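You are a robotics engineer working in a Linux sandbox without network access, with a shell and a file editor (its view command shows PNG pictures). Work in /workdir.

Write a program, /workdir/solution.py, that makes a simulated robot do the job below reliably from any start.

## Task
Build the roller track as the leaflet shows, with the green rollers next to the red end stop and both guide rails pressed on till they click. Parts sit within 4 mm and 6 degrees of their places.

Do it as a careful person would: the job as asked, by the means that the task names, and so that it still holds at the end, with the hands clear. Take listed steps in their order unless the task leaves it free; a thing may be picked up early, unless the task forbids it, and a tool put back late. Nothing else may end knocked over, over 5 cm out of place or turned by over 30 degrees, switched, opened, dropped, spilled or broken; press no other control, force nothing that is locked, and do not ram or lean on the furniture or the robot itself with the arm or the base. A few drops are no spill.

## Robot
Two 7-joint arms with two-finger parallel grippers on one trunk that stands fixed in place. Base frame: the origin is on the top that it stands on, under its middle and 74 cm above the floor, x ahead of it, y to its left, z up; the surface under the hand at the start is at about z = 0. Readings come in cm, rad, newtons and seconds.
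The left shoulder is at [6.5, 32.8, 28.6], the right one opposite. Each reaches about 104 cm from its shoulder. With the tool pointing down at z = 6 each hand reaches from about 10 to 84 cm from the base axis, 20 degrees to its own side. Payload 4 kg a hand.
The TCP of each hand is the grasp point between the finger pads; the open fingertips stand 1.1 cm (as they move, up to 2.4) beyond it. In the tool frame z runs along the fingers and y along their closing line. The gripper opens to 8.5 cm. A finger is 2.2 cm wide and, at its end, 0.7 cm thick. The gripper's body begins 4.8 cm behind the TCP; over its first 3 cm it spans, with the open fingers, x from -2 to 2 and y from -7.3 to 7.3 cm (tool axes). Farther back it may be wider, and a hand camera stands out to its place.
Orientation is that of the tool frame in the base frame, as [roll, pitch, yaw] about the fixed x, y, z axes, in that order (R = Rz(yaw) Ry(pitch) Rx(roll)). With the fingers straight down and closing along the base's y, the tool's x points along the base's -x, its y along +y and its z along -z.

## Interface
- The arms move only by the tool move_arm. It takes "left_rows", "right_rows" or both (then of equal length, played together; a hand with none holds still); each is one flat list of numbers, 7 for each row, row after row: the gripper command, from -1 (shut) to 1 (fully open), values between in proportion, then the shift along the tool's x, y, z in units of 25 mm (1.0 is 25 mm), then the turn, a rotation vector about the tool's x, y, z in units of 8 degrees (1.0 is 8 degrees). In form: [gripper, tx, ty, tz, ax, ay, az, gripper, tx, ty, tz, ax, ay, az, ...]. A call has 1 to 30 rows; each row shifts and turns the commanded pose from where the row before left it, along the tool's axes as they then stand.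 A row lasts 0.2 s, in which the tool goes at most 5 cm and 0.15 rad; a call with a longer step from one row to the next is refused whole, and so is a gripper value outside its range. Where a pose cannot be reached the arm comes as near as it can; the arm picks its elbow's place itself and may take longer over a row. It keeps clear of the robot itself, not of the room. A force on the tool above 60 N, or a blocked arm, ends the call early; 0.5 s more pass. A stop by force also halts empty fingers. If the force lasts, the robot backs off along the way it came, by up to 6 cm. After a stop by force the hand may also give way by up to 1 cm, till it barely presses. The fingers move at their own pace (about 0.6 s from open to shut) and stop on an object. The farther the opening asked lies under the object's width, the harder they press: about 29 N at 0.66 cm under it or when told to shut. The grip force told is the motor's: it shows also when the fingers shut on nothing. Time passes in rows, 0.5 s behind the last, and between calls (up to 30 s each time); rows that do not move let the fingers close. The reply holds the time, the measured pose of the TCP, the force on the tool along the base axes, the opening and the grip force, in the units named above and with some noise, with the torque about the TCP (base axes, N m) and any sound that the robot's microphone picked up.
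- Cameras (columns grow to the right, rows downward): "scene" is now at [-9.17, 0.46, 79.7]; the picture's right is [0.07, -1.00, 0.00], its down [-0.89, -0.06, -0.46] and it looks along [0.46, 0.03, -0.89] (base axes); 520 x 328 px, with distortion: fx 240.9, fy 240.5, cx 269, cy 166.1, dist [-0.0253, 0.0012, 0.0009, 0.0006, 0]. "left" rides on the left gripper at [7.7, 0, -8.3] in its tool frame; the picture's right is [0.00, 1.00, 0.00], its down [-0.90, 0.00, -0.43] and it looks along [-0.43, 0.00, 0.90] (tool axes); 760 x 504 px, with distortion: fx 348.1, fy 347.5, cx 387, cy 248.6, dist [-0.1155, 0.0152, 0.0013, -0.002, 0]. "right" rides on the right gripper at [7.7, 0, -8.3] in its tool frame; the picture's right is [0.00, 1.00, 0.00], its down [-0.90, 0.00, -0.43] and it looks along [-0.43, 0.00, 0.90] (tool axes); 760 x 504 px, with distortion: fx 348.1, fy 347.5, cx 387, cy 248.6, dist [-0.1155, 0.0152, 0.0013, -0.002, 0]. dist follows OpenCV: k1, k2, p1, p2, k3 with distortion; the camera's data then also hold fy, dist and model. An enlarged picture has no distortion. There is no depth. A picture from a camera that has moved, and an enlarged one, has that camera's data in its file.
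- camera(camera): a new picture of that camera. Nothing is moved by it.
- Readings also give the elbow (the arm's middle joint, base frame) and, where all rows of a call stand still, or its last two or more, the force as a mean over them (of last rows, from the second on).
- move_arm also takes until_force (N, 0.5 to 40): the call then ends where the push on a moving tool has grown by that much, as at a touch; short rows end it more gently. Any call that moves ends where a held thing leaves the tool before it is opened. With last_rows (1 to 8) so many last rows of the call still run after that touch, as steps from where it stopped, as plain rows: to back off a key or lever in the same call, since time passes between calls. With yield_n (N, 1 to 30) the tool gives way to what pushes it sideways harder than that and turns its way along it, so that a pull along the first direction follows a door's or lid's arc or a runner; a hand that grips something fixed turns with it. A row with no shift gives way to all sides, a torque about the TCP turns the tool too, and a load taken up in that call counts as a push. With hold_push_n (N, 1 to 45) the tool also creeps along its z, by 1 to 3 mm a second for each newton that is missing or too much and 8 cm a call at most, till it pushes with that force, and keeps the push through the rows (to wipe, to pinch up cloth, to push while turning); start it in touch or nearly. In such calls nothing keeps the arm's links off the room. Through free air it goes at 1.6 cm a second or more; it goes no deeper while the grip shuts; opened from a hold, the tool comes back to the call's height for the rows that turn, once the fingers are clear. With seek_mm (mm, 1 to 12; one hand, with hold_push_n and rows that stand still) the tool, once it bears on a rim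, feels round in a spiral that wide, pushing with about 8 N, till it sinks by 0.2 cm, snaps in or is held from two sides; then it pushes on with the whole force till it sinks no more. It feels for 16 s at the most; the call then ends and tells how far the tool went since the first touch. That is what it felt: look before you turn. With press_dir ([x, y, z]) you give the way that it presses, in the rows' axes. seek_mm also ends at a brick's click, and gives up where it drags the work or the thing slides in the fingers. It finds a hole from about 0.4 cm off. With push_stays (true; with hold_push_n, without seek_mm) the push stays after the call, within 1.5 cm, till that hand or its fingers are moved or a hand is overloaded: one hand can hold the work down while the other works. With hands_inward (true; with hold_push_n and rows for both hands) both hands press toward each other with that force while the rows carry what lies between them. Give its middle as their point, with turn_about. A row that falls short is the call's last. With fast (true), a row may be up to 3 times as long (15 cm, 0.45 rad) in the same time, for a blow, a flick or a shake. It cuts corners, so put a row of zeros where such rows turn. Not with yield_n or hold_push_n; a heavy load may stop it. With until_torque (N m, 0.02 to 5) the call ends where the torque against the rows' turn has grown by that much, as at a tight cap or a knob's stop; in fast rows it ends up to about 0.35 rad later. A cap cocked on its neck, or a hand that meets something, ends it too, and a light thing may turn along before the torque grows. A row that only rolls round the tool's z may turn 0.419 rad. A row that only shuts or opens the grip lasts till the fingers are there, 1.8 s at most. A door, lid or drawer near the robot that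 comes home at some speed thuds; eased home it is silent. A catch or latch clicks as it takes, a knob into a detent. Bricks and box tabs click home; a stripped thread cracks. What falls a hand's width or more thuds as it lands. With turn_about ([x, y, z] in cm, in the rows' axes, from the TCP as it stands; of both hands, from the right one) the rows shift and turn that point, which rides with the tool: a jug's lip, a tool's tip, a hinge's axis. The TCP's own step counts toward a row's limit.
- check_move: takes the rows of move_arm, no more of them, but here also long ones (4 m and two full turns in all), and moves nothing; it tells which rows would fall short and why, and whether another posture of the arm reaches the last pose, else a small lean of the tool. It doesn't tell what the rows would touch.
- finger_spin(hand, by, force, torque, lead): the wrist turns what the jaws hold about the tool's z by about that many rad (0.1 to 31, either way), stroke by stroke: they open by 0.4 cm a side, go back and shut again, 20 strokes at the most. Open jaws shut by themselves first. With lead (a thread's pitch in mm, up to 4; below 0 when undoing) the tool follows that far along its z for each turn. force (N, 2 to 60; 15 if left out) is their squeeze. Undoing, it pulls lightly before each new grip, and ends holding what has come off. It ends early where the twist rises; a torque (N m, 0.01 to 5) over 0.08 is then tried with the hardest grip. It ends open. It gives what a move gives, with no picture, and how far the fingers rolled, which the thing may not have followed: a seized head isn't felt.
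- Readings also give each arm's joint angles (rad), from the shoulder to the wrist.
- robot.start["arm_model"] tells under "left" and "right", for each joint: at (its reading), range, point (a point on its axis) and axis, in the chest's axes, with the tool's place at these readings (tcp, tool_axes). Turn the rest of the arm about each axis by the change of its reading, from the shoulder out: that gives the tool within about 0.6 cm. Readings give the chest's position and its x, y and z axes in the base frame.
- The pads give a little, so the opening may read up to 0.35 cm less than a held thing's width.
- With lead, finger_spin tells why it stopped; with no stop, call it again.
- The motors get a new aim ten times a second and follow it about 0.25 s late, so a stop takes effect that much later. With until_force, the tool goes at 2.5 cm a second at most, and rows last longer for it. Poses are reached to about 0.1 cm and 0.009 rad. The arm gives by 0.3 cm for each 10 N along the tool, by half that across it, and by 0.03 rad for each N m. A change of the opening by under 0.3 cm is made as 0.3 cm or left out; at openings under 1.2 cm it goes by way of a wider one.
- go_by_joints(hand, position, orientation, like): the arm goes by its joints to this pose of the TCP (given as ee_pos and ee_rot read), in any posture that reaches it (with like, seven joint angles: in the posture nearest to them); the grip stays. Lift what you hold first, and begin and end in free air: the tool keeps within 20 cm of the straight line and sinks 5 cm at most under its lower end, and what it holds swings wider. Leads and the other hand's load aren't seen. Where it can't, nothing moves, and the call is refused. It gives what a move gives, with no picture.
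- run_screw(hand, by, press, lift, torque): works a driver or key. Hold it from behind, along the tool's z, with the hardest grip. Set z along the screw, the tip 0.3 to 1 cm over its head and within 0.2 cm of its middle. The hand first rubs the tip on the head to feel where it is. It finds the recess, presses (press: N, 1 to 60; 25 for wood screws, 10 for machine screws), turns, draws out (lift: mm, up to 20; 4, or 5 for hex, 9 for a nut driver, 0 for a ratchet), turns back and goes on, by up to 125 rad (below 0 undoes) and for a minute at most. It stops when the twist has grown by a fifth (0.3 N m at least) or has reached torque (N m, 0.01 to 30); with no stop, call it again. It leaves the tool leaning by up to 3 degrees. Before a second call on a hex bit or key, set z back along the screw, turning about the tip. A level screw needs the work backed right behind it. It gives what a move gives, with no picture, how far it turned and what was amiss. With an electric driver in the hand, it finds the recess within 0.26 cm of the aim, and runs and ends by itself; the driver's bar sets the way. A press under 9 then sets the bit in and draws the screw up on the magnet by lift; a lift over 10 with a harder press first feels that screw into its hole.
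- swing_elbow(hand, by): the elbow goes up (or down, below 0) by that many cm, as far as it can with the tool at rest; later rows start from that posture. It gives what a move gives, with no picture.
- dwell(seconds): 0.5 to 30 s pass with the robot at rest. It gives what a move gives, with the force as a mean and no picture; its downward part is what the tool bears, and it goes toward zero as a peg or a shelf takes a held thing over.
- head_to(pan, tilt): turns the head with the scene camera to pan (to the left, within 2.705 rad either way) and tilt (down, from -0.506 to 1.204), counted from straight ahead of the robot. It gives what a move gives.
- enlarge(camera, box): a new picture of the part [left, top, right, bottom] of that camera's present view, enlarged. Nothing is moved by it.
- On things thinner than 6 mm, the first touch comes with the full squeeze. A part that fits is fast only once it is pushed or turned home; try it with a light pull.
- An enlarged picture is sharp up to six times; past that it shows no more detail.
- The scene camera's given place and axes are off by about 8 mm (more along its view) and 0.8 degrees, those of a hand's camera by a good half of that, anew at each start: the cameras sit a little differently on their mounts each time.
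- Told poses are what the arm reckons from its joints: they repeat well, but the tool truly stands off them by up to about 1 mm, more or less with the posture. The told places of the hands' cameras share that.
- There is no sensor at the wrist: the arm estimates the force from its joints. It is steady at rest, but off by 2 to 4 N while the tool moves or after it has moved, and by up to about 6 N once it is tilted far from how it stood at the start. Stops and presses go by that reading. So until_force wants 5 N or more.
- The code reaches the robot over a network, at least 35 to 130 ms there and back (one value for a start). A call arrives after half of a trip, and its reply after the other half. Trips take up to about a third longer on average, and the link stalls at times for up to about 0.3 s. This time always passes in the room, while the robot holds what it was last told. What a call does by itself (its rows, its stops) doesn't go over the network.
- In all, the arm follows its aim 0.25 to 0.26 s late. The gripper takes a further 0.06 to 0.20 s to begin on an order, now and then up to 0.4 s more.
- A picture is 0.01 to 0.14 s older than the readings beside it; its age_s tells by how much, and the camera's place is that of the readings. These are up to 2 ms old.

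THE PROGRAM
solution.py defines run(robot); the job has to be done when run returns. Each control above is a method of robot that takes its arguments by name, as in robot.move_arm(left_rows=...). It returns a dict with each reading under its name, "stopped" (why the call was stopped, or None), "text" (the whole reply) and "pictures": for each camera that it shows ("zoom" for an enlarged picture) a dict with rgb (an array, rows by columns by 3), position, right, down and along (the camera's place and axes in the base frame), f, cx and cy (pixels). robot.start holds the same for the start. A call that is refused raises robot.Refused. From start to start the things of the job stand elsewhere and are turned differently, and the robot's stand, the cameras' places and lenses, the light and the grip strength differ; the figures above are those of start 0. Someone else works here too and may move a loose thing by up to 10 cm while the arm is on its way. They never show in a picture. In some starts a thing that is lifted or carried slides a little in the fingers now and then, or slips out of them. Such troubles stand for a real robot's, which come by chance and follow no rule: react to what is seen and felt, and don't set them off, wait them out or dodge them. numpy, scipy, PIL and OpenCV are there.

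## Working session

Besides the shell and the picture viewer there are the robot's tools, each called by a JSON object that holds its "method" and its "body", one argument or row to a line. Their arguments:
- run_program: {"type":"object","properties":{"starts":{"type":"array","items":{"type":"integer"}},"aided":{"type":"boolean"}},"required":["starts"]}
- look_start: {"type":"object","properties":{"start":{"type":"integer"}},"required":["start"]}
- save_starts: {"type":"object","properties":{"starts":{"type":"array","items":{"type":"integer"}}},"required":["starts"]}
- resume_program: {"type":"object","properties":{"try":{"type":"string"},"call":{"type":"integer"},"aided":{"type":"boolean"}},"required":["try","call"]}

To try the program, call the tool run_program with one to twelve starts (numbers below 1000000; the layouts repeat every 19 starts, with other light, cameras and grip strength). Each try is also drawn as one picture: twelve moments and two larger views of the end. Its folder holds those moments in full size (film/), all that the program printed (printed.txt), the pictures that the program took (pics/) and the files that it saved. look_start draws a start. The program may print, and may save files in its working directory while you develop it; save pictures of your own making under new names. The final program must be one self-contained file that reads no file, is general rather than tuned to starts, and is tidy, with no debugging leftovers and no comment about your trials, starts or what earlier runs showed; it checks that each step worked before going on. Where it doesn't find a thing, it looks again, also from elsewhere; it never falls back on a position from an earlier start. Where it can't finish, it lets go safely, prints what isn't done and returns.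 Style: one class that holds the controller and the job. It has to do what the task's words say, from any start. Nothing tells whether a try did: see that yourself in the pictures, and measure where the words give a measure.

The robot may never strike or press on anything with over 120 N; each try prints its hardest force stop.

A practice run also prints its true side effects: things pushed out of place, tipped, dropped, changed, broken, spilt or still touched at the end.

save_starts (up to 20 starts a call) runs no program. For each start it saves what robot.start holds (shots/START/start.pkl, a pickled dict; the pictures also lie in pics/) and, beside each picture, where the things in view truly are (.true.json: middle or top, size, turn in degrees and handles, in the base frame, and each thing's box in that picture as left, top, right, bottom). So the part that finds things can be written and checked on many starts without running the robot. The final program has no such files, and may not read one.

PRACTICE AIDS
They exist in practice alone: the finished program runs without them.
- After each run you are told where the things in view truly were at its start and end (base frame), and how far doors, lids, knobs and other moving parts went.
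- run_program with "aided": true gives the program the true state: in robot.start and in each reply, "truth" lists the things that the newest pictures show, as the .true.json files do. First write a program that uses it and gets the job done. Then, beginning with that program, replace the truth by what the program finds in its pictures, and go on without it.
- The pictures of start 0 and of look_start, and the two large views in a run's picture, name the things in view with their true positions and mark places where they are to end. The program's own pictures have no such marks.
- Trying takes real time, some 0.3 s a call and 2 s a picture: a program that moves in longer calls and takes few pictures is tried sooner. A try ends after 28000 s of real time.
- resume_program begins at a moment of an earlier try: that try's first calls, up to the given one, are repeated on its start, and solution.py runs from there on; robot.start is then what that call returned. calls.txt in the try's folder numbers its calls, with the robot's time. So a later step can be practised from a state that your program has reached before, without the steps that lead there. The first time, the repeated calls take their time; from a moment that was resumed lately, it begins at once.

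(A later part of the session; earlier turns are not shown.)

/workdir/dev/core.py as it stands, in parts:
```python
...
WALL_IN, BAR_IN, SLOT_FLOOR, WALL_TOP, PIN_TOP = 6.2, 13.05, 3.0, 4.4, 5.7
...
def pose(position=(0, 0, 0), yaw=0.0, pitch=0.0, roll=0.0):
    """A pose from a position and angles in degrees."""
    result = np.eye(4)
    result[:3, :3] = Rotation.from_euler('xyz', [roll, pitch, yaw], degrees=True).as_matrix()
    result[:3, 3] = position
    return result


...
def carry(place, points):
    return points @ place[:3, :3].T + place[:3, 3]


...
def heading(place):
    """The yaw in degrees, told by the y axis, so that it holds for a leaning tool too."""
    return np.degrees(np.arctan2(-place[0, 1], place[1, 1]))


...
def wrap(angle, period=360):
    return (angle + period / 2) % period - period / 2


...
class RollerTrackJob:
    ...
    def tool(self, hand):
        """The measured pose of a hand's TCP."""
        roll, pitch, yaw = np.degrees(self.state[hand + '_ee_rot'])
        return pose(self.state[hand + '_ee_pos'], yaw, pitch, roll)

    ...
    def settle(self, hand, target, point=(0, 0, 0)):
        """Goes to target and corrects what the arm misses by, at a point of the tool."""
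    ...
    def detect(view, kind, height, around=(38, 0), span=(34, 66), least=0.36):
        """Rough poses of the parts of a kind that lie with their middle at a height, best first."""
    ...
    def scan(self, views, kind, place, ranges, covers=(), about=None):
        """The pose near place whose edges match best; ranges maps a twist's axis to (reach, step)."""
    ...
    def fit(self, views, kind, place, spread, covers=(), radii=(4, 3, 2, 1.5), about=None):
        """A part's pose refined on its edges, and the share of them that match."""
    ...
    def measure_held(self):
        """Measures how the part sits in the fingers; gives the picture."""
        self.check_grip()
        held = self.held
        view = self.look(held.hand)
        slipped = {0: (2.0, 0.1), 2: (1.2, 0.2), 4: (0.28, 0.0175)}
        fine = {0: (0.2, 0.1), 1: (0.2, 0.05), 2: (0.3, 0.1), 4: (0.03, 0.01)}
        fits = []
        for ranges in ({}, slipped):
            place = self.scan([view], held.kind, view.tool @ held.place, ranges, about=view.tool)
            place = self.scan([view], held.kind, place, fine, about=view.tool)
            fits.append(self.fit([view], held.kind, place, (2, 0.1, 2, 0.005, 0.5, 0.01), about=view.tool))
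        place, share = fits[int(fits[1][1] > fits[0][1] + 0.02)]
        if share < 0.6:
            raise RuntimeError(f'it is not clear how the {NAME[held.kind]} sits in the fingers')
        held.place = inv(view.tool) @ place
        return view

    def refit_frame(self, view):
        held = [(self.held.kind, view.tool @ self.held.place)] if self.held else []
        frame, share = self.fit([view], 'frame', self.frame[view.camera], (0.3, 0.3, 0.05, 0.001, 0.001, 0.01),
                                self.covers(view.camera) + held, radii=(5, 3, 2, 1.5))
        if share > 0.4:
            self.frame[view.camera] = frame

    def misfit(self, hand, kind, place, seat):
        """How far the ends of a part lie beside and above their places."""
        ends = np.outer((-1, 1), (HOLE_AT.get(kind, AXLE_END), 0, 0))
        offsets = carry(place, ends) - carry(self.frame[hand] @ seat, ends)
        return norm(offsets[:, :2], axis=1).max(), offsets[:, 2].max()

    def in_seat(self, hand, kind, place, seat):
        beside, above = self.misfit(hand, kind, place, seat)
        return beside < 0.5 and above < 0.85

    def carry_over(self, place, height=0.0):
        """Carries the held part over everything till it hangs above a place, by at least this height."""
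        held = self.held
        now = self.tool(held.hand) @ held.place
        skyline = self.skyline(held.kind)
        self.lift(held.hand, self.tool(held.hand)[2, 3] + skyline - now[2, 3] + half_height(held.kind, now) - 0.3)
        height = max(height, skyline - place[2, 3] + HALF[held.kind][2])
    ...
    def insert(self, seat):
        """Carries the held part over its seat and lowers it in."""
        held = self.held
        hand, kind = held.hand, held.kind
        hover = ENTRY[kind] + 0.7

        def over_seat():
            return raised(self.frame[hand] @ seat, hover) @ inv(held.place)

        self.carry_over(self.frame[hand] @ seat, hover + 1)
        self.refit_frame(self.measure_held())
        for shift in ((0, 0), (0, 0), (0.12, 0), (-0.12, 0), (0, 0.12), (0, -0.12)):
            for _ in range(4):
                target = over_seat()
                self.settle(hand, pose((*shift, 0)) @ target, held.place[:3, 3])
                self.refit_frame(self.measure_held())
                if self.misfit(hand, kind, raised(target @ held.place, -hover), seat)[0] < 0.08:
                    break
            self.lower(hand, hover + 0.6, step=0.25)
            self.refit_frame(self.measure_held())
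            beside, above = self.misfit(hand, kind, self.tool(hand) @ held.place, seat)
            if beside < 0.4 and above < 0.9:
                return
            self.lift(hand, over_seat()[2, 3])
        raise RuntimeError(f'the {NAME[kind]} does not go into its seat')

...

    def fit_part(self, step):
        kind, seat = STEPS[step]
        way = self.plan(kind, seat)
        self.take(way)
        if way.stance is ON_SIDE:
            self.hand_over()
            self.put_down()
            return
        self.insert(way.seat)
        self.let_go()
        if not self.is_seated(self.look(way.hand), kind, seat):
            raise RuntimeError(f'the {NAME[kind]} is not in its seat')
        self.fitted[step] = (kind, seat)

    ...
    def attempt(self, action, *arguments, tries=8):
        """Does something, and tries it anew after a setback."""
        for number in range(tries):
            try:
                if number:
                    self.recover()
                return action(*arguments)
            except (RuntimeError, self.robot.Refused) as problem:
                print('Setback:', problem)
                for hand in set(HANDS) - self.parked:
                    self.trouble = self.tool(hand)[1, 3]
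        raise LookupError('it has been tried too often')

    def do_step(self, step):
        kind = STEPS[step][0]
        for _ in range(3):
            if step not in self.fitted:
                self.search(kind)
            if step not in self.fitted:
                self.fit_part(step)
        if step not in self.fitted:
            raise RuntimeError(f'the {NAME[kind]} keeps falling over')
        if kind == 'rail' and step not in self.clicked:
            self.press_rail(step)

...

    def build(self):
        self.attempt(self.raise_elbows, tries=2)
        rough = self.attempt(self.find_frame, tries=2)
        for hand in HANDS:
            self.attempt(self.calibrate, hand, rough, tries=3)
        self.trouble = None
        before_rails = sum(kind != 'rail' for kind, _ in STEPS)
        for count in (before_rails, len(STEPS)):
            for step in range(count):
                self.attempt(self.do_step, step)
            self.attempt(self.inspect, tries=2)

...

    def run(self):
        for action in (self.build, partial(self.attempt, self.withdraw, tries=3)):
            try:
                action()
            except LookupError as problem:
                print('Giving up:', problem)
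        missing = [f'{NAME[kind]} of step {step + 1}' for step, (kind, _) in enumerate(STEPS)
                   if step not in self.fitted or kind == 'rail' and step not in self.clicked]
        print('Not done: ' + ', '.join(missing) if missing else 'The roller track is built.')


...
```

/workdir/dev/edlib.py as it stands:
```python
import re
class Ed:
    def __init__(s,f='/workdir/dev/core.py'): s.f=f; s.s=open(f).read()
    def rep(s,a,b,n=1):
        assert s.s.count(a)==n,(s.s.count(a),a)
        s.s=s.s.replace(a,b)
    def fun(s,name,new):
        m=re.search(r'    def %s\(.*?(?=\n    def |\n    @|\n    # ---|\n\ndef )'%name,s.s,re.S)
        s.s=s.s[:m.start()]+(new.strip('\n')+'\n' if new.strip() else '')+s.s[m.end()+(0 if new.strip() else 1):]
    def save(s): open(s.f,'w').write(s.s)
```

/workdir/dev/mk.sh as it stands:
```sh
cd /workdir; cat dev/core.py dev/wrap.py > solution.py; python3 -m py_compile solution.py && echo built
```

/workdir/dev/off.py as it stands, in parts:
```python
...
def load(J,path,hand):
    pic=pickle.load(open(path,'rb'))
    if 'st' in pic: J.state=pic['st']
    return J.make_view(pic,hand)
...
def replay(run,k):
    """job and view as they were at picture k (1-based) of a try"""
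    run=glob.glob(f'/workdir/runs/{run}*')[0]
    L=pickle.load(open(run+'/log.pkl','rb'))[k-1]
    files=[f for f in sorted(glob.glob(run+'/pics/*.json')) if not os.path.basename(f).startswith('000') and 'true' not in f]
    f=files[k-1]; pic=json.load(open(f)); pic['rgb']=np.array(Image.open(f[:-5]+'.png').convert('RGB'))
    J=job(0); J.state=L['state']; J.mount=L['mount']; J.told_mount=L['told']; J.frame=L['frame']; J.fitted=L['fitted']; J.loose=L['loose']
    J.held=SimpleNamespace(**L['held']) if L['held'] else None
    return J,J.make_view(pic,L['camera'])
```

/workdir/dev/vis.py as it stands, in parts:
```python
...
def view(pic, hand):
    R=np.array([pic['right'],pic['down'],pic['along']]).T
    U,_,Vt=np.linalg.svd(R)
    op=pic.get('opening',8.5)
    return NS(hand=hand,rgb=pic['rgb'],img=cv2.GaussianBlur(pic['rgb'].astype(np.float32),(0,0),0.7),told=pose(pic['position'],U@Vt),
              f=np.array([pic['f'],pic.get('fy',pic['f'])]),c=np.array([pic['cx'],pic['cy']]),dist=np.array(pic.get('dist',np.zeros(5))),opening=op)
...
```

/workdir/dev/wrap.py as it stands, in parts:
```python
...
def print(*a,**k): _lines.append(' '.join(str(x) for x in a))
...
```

```bash
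cd /workdir; for r in 014_start7 016_start4 022_start0 023_start8; do echo $r; grep -n "Setback\|DROP" runs/$r/log.txt | cut -c1-110 | head -8; done; echo; for r in runs/032*; do echo $r $(awk '/^STEP/{s=$2} /TOUCH/{c[s]++} END{for(i=0;i<9;i++) printf "%d ",c[i]}' $r/log.txt) $(grep -h snap $r/log.txt | sed 's/.*F\[\([^]]*\)\].*/[\1]/'); done; awk '/^STEP 8/{p=1} p' runs/032_start16/log.txt | cut -c1-175 | head -40
```

```text
014_start7
329:Setback: the guide rail is not where it was
016_start4
138:DROP steel share 0.63 (33.50 19.59 10.61 | -0.1 -0.2 90.1)
153:DROP steel share 0.29 (34.12 19.66 10.64 | 0.2 -0.4 90.1)
171:Setback the green roller is not where it was
183:DROP green share 0.57 (41.60 -0.68 10.58 | -0.0 -0.4 -89.9)
200:DROP stop share 0.77 (44.49 17.17 13.85 | -0.1 22.1 -89.5)
218:DROP rail share 0.33 (27.26 -1.93 11.80 | -0.2 12.0 -0.1)
272:DROP rail share 0.26 (26.90 0.90 11.66 | -0.1 -0.1 -0.1)
022_start0
98:Setback: the right hand was stopped: out of reach
110:Setback: the end stop is not where it was
165: DROP rail 1
166:Setback: forced rail
229:Setback: the right hand was stopped: out of reach
231:Setback: the right hand was stopped: out of reach
233:Setback: the right hand was stopped: out of reach
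238:Setback: the right hand was stopped: out of reach
023_start8
83: DROP rail -1
84:Setback: forced rail
108:Setback: the right hand was stopped: stopped in row 2 (right hand): the held thing left the tool; the comm
109:Setback: the guide rail is not in the fingers
176: DROP rail 1
177:Setback: forced rail
206:Setback: the guide rail is not where it was

runs/032_start12 1 1 1 1 1 1 1 2 2 [-5.0, -10.4, 25.0] [-5.3, -8.6, 31.0]
runs/032_start13 1 1 1 1 1 1 1 2 2 [-4.8, -8.2, 26.9] [-5.1, -9.0, 30.5]
runs/032_start14 1 1 1 1 1 1 1 2 2 [-3.8, -10.0, 24.0] [-4.8, -9.2, 30.9]
runs/032_start15 1 1 1 1 1 2 1 2 2 [-5.0, -8.9, 27.2] [-2.1, -8.0, 31.8]
runs/032_start16 1 1 1 1 1 1 1 2 2 [-4.3, -10.7, 26.7] [-5.4, -8.1, 32.0]
runs/032_start17 1 1 1 1 2 1 1 2 2 [-3.7, -7.5, 25.0] [-6.2, -7.3, 32.4]
runs/032_start18 1 1 1 1 1 1 1 2 2 [-4.6, -9.6, 27.2] [-6.9, -9.9, 32.3]
STEP 8 rail t 424.0
  take right rail (33.53 -18.89 2.24 | -0.3 0.1 -0.2) grip (-6.60 0.00 2.00 | 0.0 12.0 0.0) open 2.8 cost 1.4 
  [268] t=426.2 go_by_joints right (30.67 8.24 15.01 | -0.3 3.9 -0.5) F[0.4, 1.0, -0.9] o=0.0 g=27.9 j=[58, 33, 2, 90, -5, 58, 126]
  [269] t=427.8 go_by_joints right (28.75 -5.31 15.02 | -0.1 7.8 -0.4) F[0.2, 0.9, -0.7] o=0.0 g=27.7 j=[45, 22, 0, 111, -6, 51, 138]
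  [270] t=429.7 go_by_joints right (26.99 -18.83 15.02 | -0.2 11.9 -0.3) F[1.2, 0.6, -0.3] o=0.0 g=27.8 j=[25, 14, -2, 125, -6, 51, 156]
  [271] t=431.6 move_arm right (26.93 -18.83 11.80 | -0.3 12.0 -0.3) F[0.4, 0.4, 1.9] o=0.0 g=27.8 j=[25, 19, -2, 127, -6, 44, 157]
  [273] PIC 77 right (26.92 -18.83 11.78 | -0.3 12.0 -0.3)
  [275] t=437.4 move_arm right (26.72 -18.90 4.24 | -0.3 12.0 -0.3) F[-0.5, 0.4, 0.9] o=2.79 g=0.1 j=[22, 31, -6, 132, -4, 27, 156]
  [276] PIC 78 right (26.72 -18.90 4.24 | -0.3 12.0 -0.3)
      TRUTH guide rail (33.5, -18.9, 12.3) 0 0 (11.2, 13.5)
  [279] PIC 79 right (26.68 -18.96 14.34 | -0.3 12.1 -0.1)
      inhand (-6.70 0.05 2.08 | 0.0 12.1 0.1) at (33.38 -19.05 12.27 | -0.3 -0.0 -0.2) sh [1.0, 0.98, 0.98] frame (32.43 14.85 1.20 | -0.1 -0.1 -0.1)
  [280] t=442.2 go_by_joints right (26.25 -5.43 14.27 | -0.4 12.1 -0.2) F[0.0, 0.0, -0.3] o=1.39 g=36.1 j=[43, 23, -3, 112, -9, 52, 139]
  [281] t=443.9 go_by_joints right (25.67 8.11 14.35 | -0.3 12.1 -0.2) F[-0.4, -1.8, -1.5] o=1.39 g=35.9 j=[55, 34, -3, 92, -9, 60, 126]
      TRUTH guide rail (32.4, 8.1, 12.4) 0 0 (11.2, 13.5)
  [282] PIC 80 right (25.67 8.11 14.35 | -0.3 12.1 -0.2)
      inhand (-6.70 0.04 1.94 | 0.0 12.7 0.2) at (32.39 8.03 12.48 | -0.3 -0.6 -0.3) sh [0.98, 1.0, 1.0] frame (32.43 14.85 1.20 | -0.1 -0.1 -0.1)
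      TRUTH guide rail (32.4, 8.1, 8.6) 0 1 (7.4, 9.9)
  [286] PIC 81 right (25.64 8.04 10.66 | 0.0 12.6 -0.1)
      inhand (-6.70 0.04 1.95 | 0.0 12.6 0.2) at (32.34 7.97 8.71 | 0.0 -0.0 -0.3) sh [0.07, 1.0, 1.0] frame (32.43 14.85 1.20 | -0.1 -0.1 -0.1)
      misfit 0.01 -0.00
  [287] t=450.0 move_arm right (25.67 8.01 8.80 | -0.1 12.0 -0.1) F[0.2, 0.0, 0.6] o=1.39 g=35.4 j=[54, 39, -4, 96, -9, 51, 127] TOUCH
      TRUTH guide rail (32.4, 8.0, 6.8) 0 0 (5.7, 7.9)
  [288] PIC 82 right (25.67 8.01 8.80 | -0.1 12.0 -0.1)
      inhand (-6.70 0.04 1.91 | 0.0 12.9 0.2) at (32.40 7.93 7.00 | -0.1 -0.9 -0.3) sh [0.07, 1.0, 1.0] frame (32.43 14.85 1.20 | -0.1 -0.1 -0.1)
      misfit 0.06 0.47
  [291] PIC 83 right (25.63 7.93 15.03 | -0.0 12.5 -0.1)
      rail (32.43 7.93 6.96 | -0.1 -0.3 -0.2) share 1.10 col 0.98 ok
      misfit 0.07 0.29
  [292] t=454.1 go_by_joints right (32.41 7.97 15.26 | -0.3 0.0 -0.2) F[-0.7, 0.3, 0.3] o=2.11 g=0.0 j=[56, 33, 0, 91, 0, 55, 121]
  [295] t=458.4 move_arm right (32.38 7.98 10.33 | -0.3 -0.0 -0.2) F[0.1, 0.5, 2.8] o=0.0 g=28.0 j=[57, 37, 0, 94, 0, 48, 122] TOUCH
  [296] t=461.4 move_arm right (32.41 7.94 10.21 | -0.2 -0.1 -0.1) F[-5.4, -8.1, 32.0] o=0.0 g=26.1 j=[56, 37, 0, 94, 0, 48, 122] heard: snap
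  [299] t=468.4 go_by_joints right (32.39 14.95 22.20 | -0.1 -0.2 -90.3) F[0.3, 0.1, -1.6] o=0.0 g=27.4 j=[61, 36, 0, 71, 0, 72, 28]
  [301] PIC 84 right (32.37 14.89 22.17 | -0.1 -0.2 -90.3)
      steel (21.47 14.82 4.65 | -0.1 0.2 89.8) share 1.02 col 0.75 ok
      misfit 0.14 0.11
      steel (25.89 14.94 4.70 | -0.1 0.6 89.8) share 0.68 col 0.71 ok
      misfit 0.09 0.21
      steel (30.20 14.83 4.66 | -0.1 0.2 89.7) share 0.91 col 0.74 ok
      misfit 0.10 0.11
```

```bash
cd /workdir; sed -n 318,345p runs/014_start7/log.txt | cut -c1-190; grep -il "someone\|moved by" runs/*/printed.txt runs/*/*.txt 2>/dev/null | head; ls runs/032_start16
```

```text
  [239] t=380.6 go_by_joints right (27.76 -14.50 15.04 | 0.1 -0.0 -0.6) F[0.5, 2.3, 0.0] o=0.0 g=22.5 j=[37, 11, -2, 128, 0, 40, 138]
  [240] t=382.4 move_arm right (27.77 -14.49 11.80 | 0.0 -0.0 -0.6) F[-0.5, 1.2, 0.2] o=0.0 g=22.7 j=[37, 15, -2, 131, 1, 33, 137]
  [242] PIC 64 right (27.81 -14.46 11.78 | -0.0 -0.0 -0.7)
      rail (33.58 -14.59 2.33 | -0.0 0.0 -0.5) share 0.86 col 0.99 ok
  [244] t=388.3 move_arm right (27.76 -14.59 4.27 | 0.0 0.1 -0.6) F[-0.8, 0.0, 0.7] o=2.79 g=0.0 j=[38, 28, -2, 135, 3, 15, 135]
      TRUTH guide rail (30.7, -5.1, 2.3) 8.0 0 (30.6, 1.4, 2.2)
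  [245] PIC 65 right (27.75 -14.55 4.27 | -0.1 0.0 -0.6)
      rail (32.82 -13.82 2.33 | -0.0 0.0 2.1) share 0.00 col 0.00 NO
  [247] PIC 66 right (27.76 -14.56 21.05 | 0.1 -0.2 -0.6)
      rail (30.83 -5.20 2.33 | 0.1 -0.0 7.3) share 1.00 col 1.00 ok
    loose [('rail', '(30.83 -5.20 2.33 | 0.1 -0.0 7.3)')]
Setback: the guide rail is not where it was
STEP 8 rail t 390.0
  take right rail (30.83 -5.20 2.33 | 0.1 -0.0 7.3) grip (-5.80 0.00 2.00 | 0.0 -0.0 0.0) open 2.8 cost 2.9
  [248] t=393.6 go_by_joints right (25.07 -5.90 14.96 | -0.0 0.2 7.4) F[-0.6, 1.0, -2.1] o=2.79 g=0.1 j=[53, 16, 0, 120, 0, 42, 132]
  [249] t=395.5 move_arm right (25.09 -5.98 11.82 | 0.1 0.3 7.3) F[-0.9, 1.4, -1.0] o=2.79 g=0.0 j=[53, 20, -1, 123, 0, 36, 132]
  [251] PIC 67 right (25.09 -5.90 11.85 | 0.1 0.2 7.3)
      rail (30.75 -5.20 2.33 | 0.1 0.1 7.3) share 0.93 col 0.99 ok
  [253] t=400.9 move_arm right (25.00 -5.94 4.33 | 0.1 0.2 7.3) F[-1.9, 0.6, -1.8] o=2.79 g=0.0 j=[53, 31, -1, 127, 2, 21, 130]
  [254] PIC 68 right (24.99 -5.90 4.29 | 0.1 0.2 7.3)
      rail (30.74 -5.25 2.32 | 0.1 -0.0 7.3) share 0.77 col 0.98 ok
  [257] t=405.2 go_by_joints right (26.67 8.06 13.08 | -0.0 0.0 -0.0) F[0.3, 0.2, -3.0] o=1.4 g=29.1 j=[63, 31, 0, 98, 0, 49, 116]
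      TRUTH guide rail (32.4, 8.0, 11.1) 0 0 (30.6, 1.4, 2.2)
  [258] PIC 69 right (26.68 8.08 13.07 | -0.1 -0.0 -0.1)
      inhand (-5.78 0.12 1.99 | -0.0 0.4 0.3) at (32.47 7.91 11.13 | -0.0 -0.4 -0.3) sh [0.86, 0.86, 0.07] frame (32.52 14.93 1.24 | 0.2 -0.2 -0.3)
      TRUTH guide rail (32.4, 8.1, 8.7) 0 0 (30.6, 1.4, 2.2)
  [260] PIC 70 right (26.66 8.14 10.72 | 0.1 0.2 -0.1)
      inhand (-5.78 0.12 1.97 | -0.0 0.6 0.3) at (32.43 7.99 8.78 | 0.2 -0.4 -0.4) sh [0.91, 0.91, 0.0] frame (32.52 14.93 1.24 | 0.2 -0.2 -0.3)
calls.txt
film
film.png
log.pkl
log.txt
pics
printed.txt
solution.py
```

```bash
cd /workdir/dev; export OMP_NUM_THREADS=1; cp core.py core_v6.py; cat > e43.py <<'E'
from edlib import *
e=Ed()
e.fun('refit_frame','''
    def refit_frame(self, view):
        """Measures the frame anew, and seeks it in the picture if it is not where it was."""
        hand, old = view.camera, self.frame[view.camera]
        held = [(self.held.kind, view.tool @ self.held.place)] if self.held else []

        def covers(frame):
            return [(kind, frame @ seat) for kind, seat in self.fitted.values()] + held

        def measure(frame):
            return self.fit([view], 'frame', frame, (0.3, 0.3, 0.05, 0.001, 0.001, 0.01), covers(frame), (5, 3, 2, 1.5))

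        frame, share = measure(old)
        if share > 0.4:
            self.frame[hand] = frame
            return
        for rough in self.detect(view, 'frame', old[2, 3] + SLOT_FLOOR, old[:2, 3], (13, 13), 0.1)[:1]:
            rough = pose((*rough[:2, 3], old[2, 3]), heading(old) + wrap(heading(rough) - heading(old), 180))
            frame, share = measure(self.scan([view], 'frame', rough, {0: (4.5, 0.2), 1: (1.8, 0.2), 5: (0.07, 0.0175)},
                                             covers(rough)))
            if share > 0.55:
                self.frame = {key: frame @ inv(old) @ place for key, place in self.frame.items()}
''')
e.rep('''                target = over_seat()
                self.settle(''','''                target = over_seat()
                if norm(target[:2, 3] - self.aim[hand][:2, 3]) > 2.5:
                    self.carry_over(self.frame[hand] @ seat, hover + 1)
                self.settle(''')
e.save()
E
python3 e43.py; cat > t36.py <<'E'
from off import *
import sys,collections
rng=np.random.default_rng(0); res=collections.defaultdict(list)
for run in sys.argv[1:]:
    d=glob.glob(f'/workdir/runs/{run}*')[0]
    L=pickle.load(open(d+'/log.pkl','rb'))
    for k,e in enumerate(L,1):
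        if not e['held']: continue
        J,v=replay(run,k); h=v.camera
        p=v.tool@J.held.place; q=carry(inv(J.frame[h]),p[:3,3])
        if abs(q[1])>8: continue
        first=not(abs(carry(inv(J.frame[h]),np.array(L[k-2]['state'][h+'_ee_pos']))[1])<10)
        true=J.frame[h].copy(); F=dict(J.frame)
        t0=time.time(); J.refit_frame(v); still=norm(J.frame[h][:3,3]-true[:3,3]); dt=time.time()-t0
        if still>0.2: print('moved without cause',run,k,still)
        if not first: continue
        a=rng.uniform(0,6.28); r=rng.uniform(3,10)
        J.frame={x:pose((r*np.cos(a),r*np.sin(a),0))@F[x]@pose(yaw=rng.uniform(-12,12)) for x in F}
        J.refit_frame(v)
        res[len(J.fitted)].append((round(float(norm(J.frame[h][:3,3]-true[:3,3])),2),round(dt,1)))
for k in sorted(res): print(k,res[k])
E
time python3 t36.py 032_start12 032_start14 032_start16 032_start18 020_start9
```

```text
0 [(0.08, 0.0), (0.05, 0.0), (0.07, 0.0), (0.07, 0.0), (0.06, 0.0)]
1 [(0.04, 0.0), (0.05, 0.0), (0.04, 0.0), (0.07, 0.0), (0.06, 0.0)]
2 [(0.02, 0.0), (0.07, 0.1), (0.05, 0.0), (0.05, 0.0), (0.02, 0.0)]
3 [(0.04, 0.0), (0.03, 0.0), (0.07, 0.0), (0.06, 0.0), (0.05, 0.1)]
4 [(0.05, 0.1), (0.06, 0.0), (0.08, 0.0), (0.06, 0.0), (0.02, 0.0)]
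5 [(0.05, 0.0), (0.07, 0.0), (0.08, 0.0), (0.03, 0.0), (0.12, 0.0)]
6 [(0.14, 0.0), (0.15, 0.0), (9.81, 0.0), (0.02, 0.0), (0.13, 0.0)]
7 [(0.09, 0.0), (0.07, 0.0), (4.63, 0.0), (7.39, 0.0), (4.28, 0.0)]
8 [(8.05, 0.4), (3.74, 0.5), (6.77, 0.4), (7.16, 0.4), (9.71, 0.0)]
real	0m54.017s
user	0m50.704s
sys	0m3.656s
```

```bash
cd /workdir/dev; export OMP_NUM_THREADS=1; cat > e44.py <<'E'
from edlib import *
e=Ed()
e.rep("except (RuntimeError, self.robot.Refused) as problem:","except (RuntimeError, ValueError, self.robot.Refused) as problem:")
e.rep('''        def measure(frame):
            return self.fit([view], 'frame', frame, (0.3, 0.3, 0.05, 0.001, 0.001, 0.01), covers(frame), (5, 3, 2, 1.5))
''','''        def measure(frame):
            spread = (0.3, 0.3, 0.05, 0.001, 0.001, 0.01)
            return self.fit([view], 'frame', frame, spread, covers(frame), radii=(5, 3, 2, 1.5))
''')
e.rep('''            frame, share = measure(self.scan([view], 'frame', rough, {0: (4.5, 0.2), 1: (1.8, 0.2), 5: (0.07, 0.0175)},
                                             covers(rough)))
''','''            ranges = {0: (4.5, 0.2), 1: (1.8, 0.2), 5: (0.07, 0.0175)}
            frame, share = measure(self.scan([view], 'frame', rough, ranges, covers(rough)))
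''')
e.rep('''        """Measures how the part sits in the fingers; gives the picture."""''','''        """Measures how the part sits in the fingers, where it may have slid; gives the picture."""''')
e.rep('''    def fit_part(self, step):
''','''    def fit_part(self, step):
        """Brings a step's part to its seat; a part that lies on its side is only stood up."""
''')
e.rep('''    def do_step(self, step):
''','''    def do_step(self, step):
        """Does what is still missing of one of the leaflet's steps."""
''')
e.rep('''    def build(self):
''','''    def build(self):
        """Measures the frame, then goes through the steps, with a check before the rails and one at the end."""
''')
e.rep('''    def run(self):
''','''    def run(self):
        """Does the job. A RuntimeError is a setback that is worth another try, a LookupError a dead end."""
''')
e.save()
E
python3 e44.py; awk 'length>120{print FILENAME":"FNR": "length}' core.py; sh mk.sh
```

```text
built
```

{"method": "run_program", "body": {
  "starts": [19,20,21,22,23,24,25,26,27,28]
}}

```text
start 19: the program ran to its end; ended at 449 s after 290 calls; force stops 0; side effects: none; picture: runs/033_start19/film.png
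truly, at the start (base frame, cm): steel roller middle [32.5, 35.0, 2.6], turned 0.0 degrees; steel roller middle [44.5, 35.0, 2.6], turned 0.0 degrees; steel roller middle [32.5, -29.5, 2.6], turned 0.0 degrees; steel roller middle [44.5, -29.5, 2.6], turned 0.0 degrees; green brake roller middle [38.5, 35.0, 2.6], turned 0.0 degrees; green brake roller middle [38.5, -29.5, 2.6], turned 0.0 degrees; end stop middle [26.5, 35.0, 3.7], turned 0.0 degrees; guide rail middle [33.5, -14.5, 2.3], turned 0.0 degrees; guide rail middle [33.5, -18.9, 2.3], turned 0.0 degrees; brown work board middle [32.5, 5.0, 0.9], turned -90.0 degrees; leaflet middle [59.9, 8.0, 13.3], turned -90.0 degrees; track frame middle [32.5, 15.0, 4.1], turned 0.0 degrees; bundle of card pads middle [60.6, 57.0, 1.4], turned -87.0 degrees
truly, at the end (base frame, cm): steel roller middle [34.7, 14.9, 4.6], turned 0.0 degrees; steel roller middle [30.2, 14.9, 4.6], turned 0.0 degrees; steel roller middle [25.8, 15.0, 4.6], turned 0.0 degrees; steel roller middle [21.4, 14.9, 4.6], turned 0.0 degrees; green brake roller middle [39.0, 14.9, 4.6], turned 0.0 degrees; green brake roller middle [43.5, 14.8, 4.6], turned 0.0 degrees; end stop middle [46.8, 14.9, 6.7], turned 0.0 degrees; guide rail middle [32.5, 21.8, 6.7], turned 0.0 degrees; guide rail middle [32.5, 8.0, 6.7], turned 0.0 degrees; orange t-shirt middle [60.2, -33.3, 4.0], its own corners (two of the hem, then the upper outer ends) [[55.8, -34.0, 0.6], [60.3, -34.0, 0.5], [65.8, -40.9, 0.5], [58.6, -22.3, 0.5]], the middle of its top edge [64.8, -31.6, 0.6], 19% lying open; white clothes tub middle [60.3, -32.5, 3.8], turned -89.0 degrees; bundle of card pads middle [60.6, 57.0, 1.4], turned -87.0 degrees; track frame middle [32.5,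 14.9, 4.1], turned 0.0 degrees; leaflet middle [59.9, 8.0, 13.3], turned -90.0 degrees
The roller track is built.
calls 290 pics 80 t 449.1 cpu 68 maxelb 36.2

start 20: the program ran to its end; ended at 496 s after 301 calls; force stops 0; side effects: none; picture: runs/033_start20/film.png
truly, at the start (base frame, cm): steel roller middle [32.5, 35.0, 2.6], turned 0.0 degrees; steel roller middle [44.5, 35.0, 2.6], turned 0.0 degrees; steel roller middle [32.5, -29.5, 2.6], turned 0.0 degrees; steel roller middle [44.5, -29.5, 2.6], turned 0.0 degrees; green brake roller middle [38.5, 35.0, 2.6], turned 0.0 degrees; green brake roller middle [38.5, -29.5, 2.6], turned 0.0 degrees; end stop middle [26.5, 35.0, 3.7], turned 0.0 degrees; guide rail middle [31.4, -14.1, 2.3], turned -178.0 degrees; guide rail middle [33.5, -18.9, 2.3], turned 0.0 degrees; bundle of card pads middle [60.6, 57.0, 1.4], turned -87.0 degrees; brown work board middle [32.5, 5.0, 0.9], turned -90.0 degrees; leaflet middle [59.9, 8.0, 13.3], turned -90.0 degrees; track frame middle [32.5, 15.0, 4.1], turned 0.0 degrees
truly, at the end (base frame, cm): steel roller middle [34.6, 14.9, 4.6], turned 0.0 degrees; steel roller middle [30.2, 14.8, 4.6], turned 0.0 degrees; steel roller middle [25.8, 14.9, 4.6], turned 0.0 degrees; steel roller middle [21.4, 14.9, 4.6], turned 0.0 degrees; green brake roller middle [39.0, 14.9, 4.6], turned 0.0 degrees; green brake roller middle [43.5, 14.9, 4.6], turned 0.0 degrees; end stop middle [46.8, 14.9, 6.7], turned 0.0 degrees; guide rail middle [32.5, 21.8, 6.7], turned 180.0 degrees; guide rail middle [32.5, 8.0, 6.7], turned 0.0 degrees; orange t-shirt middle [59.7, -34.8, 4.0], its own corners (two of the hem, then the upper outer ends)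 [[55.3, -35.4, 0.6], [59.8, -35.5, 0.5], [65.2, -42.5, 0.5], [58.4, -23.7, 0.5]], the middle of its top edge [64.4, -33.2, 0.6], 19% lying open; white clothes tub middle [59.9, -34.0, 3.8], turned -90.0 degrees; bundle of card pads middle [60.6, 57.0, 1.4], turned -87.0 degrees; track frame middle [32.5, 14.9, 4.1], turned 0.0 degrees; leaflet middle [59.9, 8.0, 13.3], turned -90.0 degrees
Setback: the left hand was stopped: stopped in row 2 (left hand): the held thing left the tool; the commanded 
Setback: the steel roller is not in the fingers
The roller track is built.
calls 301 pics 84 t 496.0 cpu 108 maxelb 41.71

start 21: the program ran to its end; ended at 49 s after 26 calls; force stops 0; side effects: none; picture: runs/033_start21/film.png
truly, at the start (base frame, cm): steel roller middle [32.5, 30.0, 2.6], turned 0.0 degrees; steel roller middle [44.5, 30.0, 2.6], turned 0.0 degrees; steel roller middle [32.5, -34.5, 2.6], turned 0.0 degrees; steel roller middle [44.5, -34.5, 2.6], turned 0.0 degrees; green brake roller middle [38.5, 30.0, 2.6], turned 0.0 degrees; green brake roller middle [38.5, -34.5, 2.6], turned 0.0 degrees; end stop middle [26.5, 30.0, 3.7], turned 0.0 degrees; guide rail middle [33.5, -19.5, 2.3], turned 0.0 degrees; guide rail middle [33.5, -23.9, 2.3], turned 0.0 degrees; leaflet middle [59.9, 3.0, 13.3], turned -90.0 degrees; brown work board middle [32.5, 0.0, 0.9], turned -90.0 degrees; bundle of card pads middle [60.6, 52.0, 1.4], turned -87.0 degrees; track frame middle [32.5, 10.0, 4.1], turned 0.0 degrees; orange t-shirt middle [60.0, -40.0, 4.0], its own corners (two of the hem, then the upper outer ends) [[55.6, -40.6, 0.6], [60.1, -40.8, 0.5], [65.5, -47.8, 0.5], [58.7, -29.0, 0.5]], the middle of its top edge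 [64.7, -38.5, 0.6], 19% lying open; white clothes tub middle [60.2, -39.3, 3.8], turned -90.0 degrees
truly, at the end (base frame, cm): steel roller middle [32.5, 30.0, 2.6], turned 0.0 degrees; steel roller middle [44.5, 30.0, 2.6], turned 0.0 degrees; steel roller middle [32.5, -34.5, 2.6], turned 0.0 degrees; steel roller middle [44.5, -34.5, 2.6], turned 0.0 degrees; green brake roller middle [38.5, 30.0, 2.6], turned 0.0 degrees; green brake roller middle [38.5, -34.5, 2.6], turned 0.0 degrees; end stop middle [26.5, 30.0, 3.7], turned 0.0 degrees; guide rail middle [33.5, -19.5, 2.3], turned 0.0 degrees; guide rail middle [33.5, -23.9, 2.3], turned 0.0 degrees; orange t-shirt middle [60.0, -40.0, 4.0], its own corners (two of the hem, then the upper outer ends) [[55.6, -40.6, 0.6], [60.1, -40.8, 0.5], [65.5, -47.8, 0.5], [58.7, -29.0, 0.5]], the middle of its top edge [64.7, -38.5, 0.6], 19% lying open; white clothes tub middle [60.2, -39.3, 3.8], turned -90.0 degrees; bundle of card pads middle [60.6, 52.0, 1.4], turned -87.0 degrees; track frame middle [32.5, 10.0, 4.1], turned 0.0 degrees
Setback: the frame is not to be seen
Setback: the frame is not to be seen
Giving up: it has been tried too often
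Not done: steel roller of step 1, steel roller of step 2, steel roller of step 3, steel roller of step 4, gree
calls 26 pics 8 t 48.5 cpu 8 maxelb 35.5

start 22: the program ran to its end; ended at 474 s after 293 calls; force stops 0; side effects: none; picture: runs/033_start22/film.png
truly, at the start (base frame, cm): steel roller middle [32.5, 35.0, 2.6], turned 0.0 degrees; steel roller middle [44.5, 35.0, 2.6], turned 0.0 degrees; steel roller middle [32.5, -29.5, 2.6], turned 0.0 degrees; steel roller middle [44.5, -29.5, 2.6], turned 0.0 degrees; green brake roller middle [38.8, 32.2, 2.6], turned -9.0 degrees; green brake roller middle [38.5, -29.5, 2.6], turned 0.0 degrees; end stop middle [26.5, 35.0, 3.7], turned 0.0 degrees; guide rail middle [33.5, -14.5, 2.3], turned 0.0 degrees; guide rail middle [33.5, -18.9, 2.3], turned 0.0 degrees; brown work board middle [32.5, 5.0, 0.9], turned -90.0 degrees; leaflet middle [59.9, 8.0, 13.3], turned -90.0 degrees; track frame middle [32.5, 15.0, 4.1], turned 0.0 degrees; bundle of card pads middle [60.6, 57.0, 1.4], turned -87.0 degrees
truly, at the end (base frame, cm): steel roller middle [34.7, 15.0, 4.6], turned 0.0 degrees; steel roller middle [30.3, 15.0, 4.6], turned 0.0 degrees; steel roller middle [25.9, 15.0, 4.6], turned 0.0 degrees; steel roller middle [21.5, 15.0, 4.6], turned 0.0 degrees; green brake roller middle [39.1, 14.9, 4.6], turned 0.0 degrees; green brake roller middle [43.5, 14.9, 4.6], turned 0.0 degrees; end stop middle [46.8, 14.8, 6.7], turned 0.0 degrees; guide rail middle [32.5, 21.8, 6.7], turned 0.0 degrees; guide rail middle [32.5, 8.0, 6.7], turned 0.0 degrees; orange t-shirt middle [59.7, -34.8, 4.0], its own corners (two of the hem, then the upper outer ends) [[55.3, -35.4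, 0.6], [59.8, -35.5, 0.5], [65.2, -42.5, 0.5], [58.4, -23.7, 0.5]], the middle of its top edge [64.4, -33.2, 0.6], 19% lying open; white clothes tub middle [59.9, -34.0, 3.8], turned -90.0 degrees; bundle of card pads middle [60.6, 57.0, 1.4], turned -87.0 degrees; track frame middle [32.5, 14.9, 4.1], turned 0.0 degrees; leaflet middle [59.9, 8.0, 13.3], turned -90.0 degrees
Setback: the left hand was stopped: stopped in row 2 (left hand): the held thing left the tool; the commanded 
Setback: the green roller is not in the fingers
The roller track is built.
calls 293 pics 84 t 474.3 cpu 81 maxelb 36.1

start 23: the program ran to its end; ended at 509 s after 311 calls; force stops 0; side effects: none; picture: runs/033_start23/film.png
truly, at the start (base frame, cm): steel roller middle [32.5, 35.0, 2.6], turned 0.0 degrees; steel roller middle [44.5, 35.0, 2.6], turned 0.0 degrees; steel roller middle [32.5, -29.5, 2.6], turned 0.0 degrees; steel roller middle [44.5, -29.5, 2.6], turned 0.0 degrees; green brake roller middle [38.5, 35.0, 2.6], turned 0.0 degrees; green brake roller middle [38.5, -29.5, 2.6], turned 0.0 degrees; end stop middle [26.5, 35.0, 3.7], turned 0.0 degrees; guide rail middle [33.5, -14.5, 2.3], turned 0.0 degrees; guide rail middle [33.5, -18.9, 2.3], turned 0.0 degrees; brown work board middle [32.5, 5.0, 0.9], turned -90.0 degrees; leaflet middle [60.1, 7.4, 13.3], turned -90.0 degrees; track frame middle [32.5, 15.0, 4.1], turned 0.0 degrees; bundle of card pads middle [60.6, 57.0, 1.4], turned -87.0 degrees
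truly, at the end (base frame, cm): steel roller middle [34.7, 15.0, 4.6], turned 0.0 degrees; steel roller middle [30.3, 15.0, 4.6], turned 0.0 degrees; steel roller middle [25.9, 14.9, 4.6], turned 0.0 degrees; steel roller middle [21.4, 14.9, 4.6], turned 0.0 degrees; green brake roller middle [39.1, 15.0, 4.6], turned 0.0 degrees; green brake roller middle [43.4, 15.0, 4.6], turned 0.0 degrees; end stop middle [46.8, 15.0, 6.7], turned 0.0 degrees; guide rail middle [32.5, 21.8, 6.7], turned 0.0 degrees; guide rail middle [32.5, 8.0, 6.7], turned 0.0 degrees; orange t-shirt middle [59.7, -34.8, 4.0], its own corners (two of the hem, then the upper outer ends) [[55.3, -35.4, 0.6], [59.8, -35.5, 0.5], [65.2, -42.5, 0.5], [58.4, -23.7, 0.5]], the middle of its top edge [64.4, -33.2, 0.6], 19% lying open; white clothes tub middle [59.9, -34.0, 3.8], turned -90.0 degrees; bundle of card pads middle [60.6, 57.0, 1.4], turned -87.0 degrees; track frame middle [32.5, 14.9, 4.1], turned 0.0 degrees
Setback: the right hand was stopped: stopped in row 3 (right hand): the held thing left the tool; the commande
Setback: the guide rail is not in the fingers
The roller track is built.
calls 311 pics 85 t 508.5 cpu 86 maxelb 35.83

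start 24: the program ran to its end; ended at 462 s after 288 calls; force stops 0; side effects: none; picture: runs/033_start24/film.png
truly, at the start (base frame, cm): steel roller middle [32.5, 35.0, 2.6], turned 0.0 degrees; steel roller middle [44.5, 35.0, 2.6], turned 0.0 degrees; steel roller middle [32.5, -29.5, 2.6], turned 0.0 degrees; steel roller middle [44.5, -29.5, 2.6], turned 0.0 degrees; green brake roller middle [38.5, 35.0, 2.6], turned 0.0 degrees; green brake roller middle [38.5, -29.5, 2.6], turned 0.0 degrees; end stop middle [26.5, 35.0, 3.7], turned 0.0 degrees; guide rail middle [33.5, -14.5, 2.3], turned 0.0 degrees; guide rail middle [33.5, -18.9, 2.3], turned 0.0 degrees; brown work board middle [32.5, 5.0, 0.9], turned -90.0 degrees; leaflet middle [59.9, 8.0, 13.3], turned -90.0 degrees; track frame middle [32.5, 15.0, 4.1], turned 0.0 degrees; bundle of card pads middle [60.6, 57.0, 1.4], turned -87.0 degrees
truly, at the end (base frame, cm): steel roller middle [34.7, 14.9, 4.6], turned 0.0 degrees; steel roller middle [30.2, 14.9, 4.6], turned 0.0 degrees; steel roller middle [25.8, 15.0, 4.6], turned 0.0 degrees; steel roller middle [21.5, 14.9, 4.6], turned 0.0 degrees; green brake roller middle [39.0, 14.9, 4.6], turned 0.0 degrees; green brake roller middle [43.4, 14.8, 4.6], turned 0.0 degrees; end stop middle [46.8, 14.8, 6.7], turned 0.0 degrees; guide rail middle [32.5, 21.8, 6.7], turned 0.0 degrees; guide rail middle [32.5, 8.0, 6.7], turned 0.0 degrees; orange t-shirt middle [60.1, -34.3, 4.0], its own corners (two of the hem, then the upper outer ends) [[55.7, -35.0, 0.6], [60.2, -35.0, 0.5], [65.7, -41.9, 0.5], [58.6, -23.3, 0.5]], the middle of its top edge [64.7, -32.6, 0.6], 19% lying open; white clothes tub middle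 [60.2, -33.5, 3.8], turned -89.0 degrees; bundle of card pads middle [60.6, 57.0, 1.4], turned -87.0 degrees; track frame middle [32.5, 14.9, 4.1], turned 0.0 degrees; leaflet middle [59.9, 8.0, 13.3], turned -90.0 degrees
The roller track is built.
calls 288 pics 81 t 462.1 cpu 72 maxelb 35.8

start 25: the program ran to its end; ended at 476 s after 289 calls; force stops 0; side effects: none; picture: runs/033_start25/film.png
truly, at the start (base frame, cm): steel roller middle [32.5, 35.0, 2.6], turned 0.0 degrees; steel roller middle [44.5, 35.0, 2.6], turned 0.0 degrees; steel roller middle [32.5, -29.5, 2.6], turned 0.0 degrees; steel roller middle [44.5, -29.5, 2.6], turned 0.0 degrees; green brake roller middle [38.5, 32.4, 2.6], turned 3.0 degrees; green brake roller middle [38.5, -29.5, 2.6], turned 0.0 degrees; end stop middle [26.5, 35.0, 3.7], turned 0.0 degrees; guide rail middle [33.5, -14.5, 2.3], turned 0.0 degrees; guide rail middle [33.5, -18.9, 2.3], turned 0.0 degrees; brown work board middle [32.5, 5.0, 0.9], turned -90.0 degrees; track frame middle [32.5, 15.0, 4.1], turned 0.0 degrees; leaflet middle [59.9, 8.0, 13.3], turned -90.0 degrees; bundle of card pads middle [60.6, 57.0, 1.4], turned -87.0 degrees
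truly, at the end (base frame, cm): steel roller middle [34.6, 14.9, 4.6], turned 0.0 degrees; steel roller middle [30.2, 14.9, 4.6], turned 0.0 degrees; steel roller middle [25.8, 14.9, 4.6], turned 0.0 degrees; steel roller middle [21.4, 14.9, 4.6], turned 0.0 degrees; green brake roller middle [39.0, 14.8, 4.6], turned 0.0 degrees; green brake roller middle [43.4, 14.8, 4.6], turned 0.0 degrees; end stop middle [46.7, 15.0, 6.7], turned 0.0 degrees; guide rail middle [32.5, 21.8, 6.7], turned 0.0 degrees; guide rail middle [32.5, 8.0, 6.7], turned 0.0 degrees; orange t-shirt middle [60.1, -30.0, 4.0], its own corners (two of the hem, then the upper outer ends) [[55.7, -30.5, 0.6], [60.2, -30.8, 0.5], [65.4, -37.9, 0.5], [59.1, -19.0, 0.5]], the middle of its top edge [64.8, -28.6, 0.6], 19% lying open; bundle of card pads middle [60.6, 57.0, 1.4], turned -87.0 degrees; white clothes tub middle [60.3, -29.3, 3.8], turned -92.0 degrees; track frame middle [32.5, 14.9, 4.1], turned 0.0 degrees; leaflet middle [59.9, 8.0, 13.3], turned -90.0 degrees
The roller track is built.
calls 289 pics 80 t 476.1 cpu 74 maxelb 36.2

start 26: the program ran to its end; ended at 722 s after 249 calls; force stops 0; side effects: none; picture: runs/033_start26/film.png
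truly, at the start (base frame, cm): steel roller middle [32.5, 35.0, 2.6], turned 0.0 degrees; steel roller middle [44.5, 35.0, 2.6], turned 0.0 degrees; steel roller middle [32.5, -29.5, 2.6], turned 0.0 degrees; steel roller middle [44.6, -33.7, 2.6], turned 180.0 degrees; green brake roller middle [38.5, 35.0, 2.6], turned 0.0 degrees; green brake roller middle [38.5, -29.5, 2.6], turned 0.0 degrees; end stop middle [26.5, 35.0, 3.7], turned 0.0 degrees; guide rail middle [33.5, -14.5, 2.3], turned 0.0 degrees; guide rail middle [33.5, -18.9, 2.3], turned 0.0 degrees; brown work board middle [32.5, 5.0, 0.9], turned -90.0 degrees; track frame middle [32.5, 15.0, 4.1], turned 0.0 degrees; leaflet middle [59.9, 8.0, 13.3], turned -90.0 degrees; bundle of card pads middle [60.6, 57.0, 1.4], turned -87.0 degrees
truly, at the end (base frame, cm): steel roller middle [32.5, 35.0, 2.6], turned 0.0 degrees; steel roller middle [44.5, 35.0, 2.6], turned 0.0 degrees; steel roller middle [32.5, -29.5, 2.6], turned 0.0 degrees; steel roller middle [44.6, -33.7, 2.6], turned 180.0 degrees; green brake roller middle [38.5, 35.0, 2.6], turned 0.0 degrees; green brake roller middle [38.5, -29.5, 2.6], turned 0.0 degrees; end stop middle [26.5, 35.0, 3.7], turned 0.0 degrees; guide rail middle [33.5, -14.5, 2.3], turned 0.0 degrees; guide rail middle [33.5, -18.9, 2.3], turned 0.0 degrees; orange t-shirt middle [59.7, -34.8, 4.0], its own corners (two of the hem, then the upper outer ends) [[55.3, -35.4, 0.6], [59.8, -35.5, 0.5], [65.2, -42.5, 0.5], [58.4, -23.7, 0.5]], the middle of its top edge [64.4, -33.2, 0.6], 19% lying open; white clothes tub middle [59.9, -34.0, 3.8], turned -90.0 degrees; bundle of card pads middle [60.6, 57.0, 1.4], turned -87.0 degrees; track frame middle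 [32.6, 15.0, 4.1], turned 0.0 degrees; leaflet middle [59.9, 8.0, 13.3], turned -90.0 degrees
Setback: the steel roller is not in the fingers
Setback: the steel roller is not where it was
Setback: the steel roller is not where it was
Setback: the steel roller is not where it was
Setback: the steel roller is not where it was
Setback: the steel roller is not where it was
Setback: the steel roller is not where it was
Setback: the steel roller is not where it was
Giving up: it has been tried too often
Not done: steel roller of step 1, steel roller of step 2, steel roller of step 3, steel roller of step 4, gree
calls 249 pics 51 t 721.8 cpu 384 maxelb 36.81

start 27: the program ran to its end; ended at 513 s after 334 calls; force stops 0; side effects: none; picture: runs/033_start27/film.png
truly, at the start (base frame, cm): steel roller middle [32.5, 30.0, 2.6], turned 0.0 degrees; steel roller middle [44.5, 30.0, 2.6], turned 0.0 degrees; steel roller middle [32.5, -34.5, 2.6], turned 0.0 degrees; steel roller middle [44.5, -34.5, 2.6], turned 0.0 degrees; green brake roller middle [38.5, 30.0, 2.6], turned 0.0 degrees; green brake roller middle [38.5, -34.5, 2.6], turned 0.0 degrees; end stop middle [26.5, 30.0, 3.7], turned 0.0 degrees; guide rail middle [33.5, -19.5, 2.3], turned 0.0 degrees; guide rail middle [33.5, -23.9, 2.3], turned 0.0 degrees; leaflet middle [59.9, 3.0, 13.3], turned -90.0 degrees; brown work board middle [32.5, 0.0, 0.9], turned -90.0 degrees; bundle of card pads middle [60.6, 52.0, 1.4], turned -87.0 degrees; track frame middle [32.5, 10.0, 4.1], turned 0.0 degrees; orange t-shirt middle [59.7, -39.8, 4.0], its own corners (two of the hem, then the upper outer ends) [[55.3, -40.4, 0.6], [59.8, -40.5, 0.5], [65.2, -47.5, 0.5], [58.4, -28.7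, 0.5]], the middle of its top edge [64.4, -38.2, 0.6], 19% lying open; white clothes tub middle [59.9, -39.0, 3.8], turned -90.0 degrees
truly, at the end (base frame, cm): steel roller middle [30.2, 9.9, 4.6], turned 0.0 degrees; steel roller middle [25.9, 10.0, 4.6], turned 0.0 degrees; steel roller middle [34.6, 10.0, 4.6], turned 0.0 degrees; steel roller middle [21.4, 9.9, 4.6], turned 0.0 degrees; green brake roller middle [43.4, 10.0, 4.6], turned 0.0 degrees; green brake roller middle [39.0, 10.0, 4.6], turned 0.0 degrees; end stop middle [46.7, 10.0, 6.7], turned 0.0 degrees; guide rail middle [32.4, 16.9, 6.7], turned 0.0 degrees; guide rail middle [32.5, 3.1, 6.7], turned 0.0 degrees; orange t-shirt middle [59.7, -39.8, 4.0], its own corners (two of the hem, then the upper outer ends) [[55.3, -40.4, 0.6], [59.8, -40.5, 0.5], [65.2, -47.5, 0.5], [58.4, -28.7, 0.5]], the middle of its top edge [64.4, -38.2, 0.6], 19% lying open; white clothes tub middle [59.9, -39.0, 3.8], turned -90.0 degrees; bundle of card pads middle [60.6, 52.0, 1.4], turned -87.0 degrees; track frame middle [32.5, 10.0, 4.1], turned 0.0 degrees
The roller track is built.
calls 334 pics 86 t 513.3 cpu 76 maxelb 35.82

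start 28: the program ran to its end; ended at 487 s after 310 calls; force stops 0; side effects: none; picture: runs/033_start28/film.png
truly, at the start (base frame, cm): steel roller middle [32.5, 35.0, 2.6], turned 0.0 degrees; steel roller middle [44.5, 35.0, 2.6], turned 0.0 degrees; steel roller middle [32.5, -29.5, 2.6], turned 0.0 degrees; steel roller middle [44.5, -29.5, 2.6], turned 0.0 degrees; green brake roller middle [38.5, 35.0, 2.6], turned 0.0 degrees; green brake roller middle [38.5, -29.5, 2.6], turned 0.0 degrees; end stop middle [26.5, 35.0, 3.7], turned 0.0 degrees; guide rail middle [33.5, -14.5, 2.3], turned 0.0 degrees; guide rail middle [33.5, -18.9, 2.3], turned 0.0 degrees; brown work board middle [32.5, 5.0, 0.9], turned -90.0 degrees; track frame middle [32.5, 15.0, 4.1], turned 0.0 degrees; leaflet middle [59.9, 8.0, 13.3], turned -90.0 degrees
truly, at the end (base frame, cm): steel roller middle [34.6, 14.9, 4.6], turned 0.0 degrees; steel roller middle [30.2, 15.0, 4.6], turned 0.0 degrees; steel roller middle [25.8, 15.1, 4.6], turned 0.0 degrees; steel roller middle [21.4, 14.9, 4.6], turned 0.0 degrees; green brake roller middle [39.0, 14.9, 4.6], turned 0.0 degrees; green brake roller middle [43.4, 15.0, 4.6], turned 0.0 degrees; end stop middle [46.8, 15.0, 6.7], turned 0.0 degrees; guide rail middle [32.5, 21.9, 6.7], turned 0.0 degrees; guide rail middle [32.5, 8.1, 6.7], turned 0.0 degrees; orange t-shirt middle [59.7, -34.7, 4.0], its own corners (two of the hem, then the upper outer ends) [[55.3, -35.4, 0.6], [59.8, -35.5, 0.5], [65.2, -42.5, 0.5], [58.4, -23.7, 0.5]], the middle of its top edge [64.4, -33.2, 0.6], 19% lying open; white clothes tub middle [59.9, -34.0, 3.8], turned -90.0 degrees; bundle of card pads middle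 [60.6, 57.0, 1.4], turned -87.0 degrees; track frame middle [32.5, 15.0, 4.1], turned 0.0 degrees; leaflet middle [59.9, 8.0, 13.3], turned -90.0 degrees
Setback: the right hand was stopped: stopped in row 2 (right hand): the held thing left the tool; the commande
Setback: the end stop is not in the fingers
The roller track is built.
calls 310 pics 84 t 486.9 cpu 74 maxelb 35.71
```

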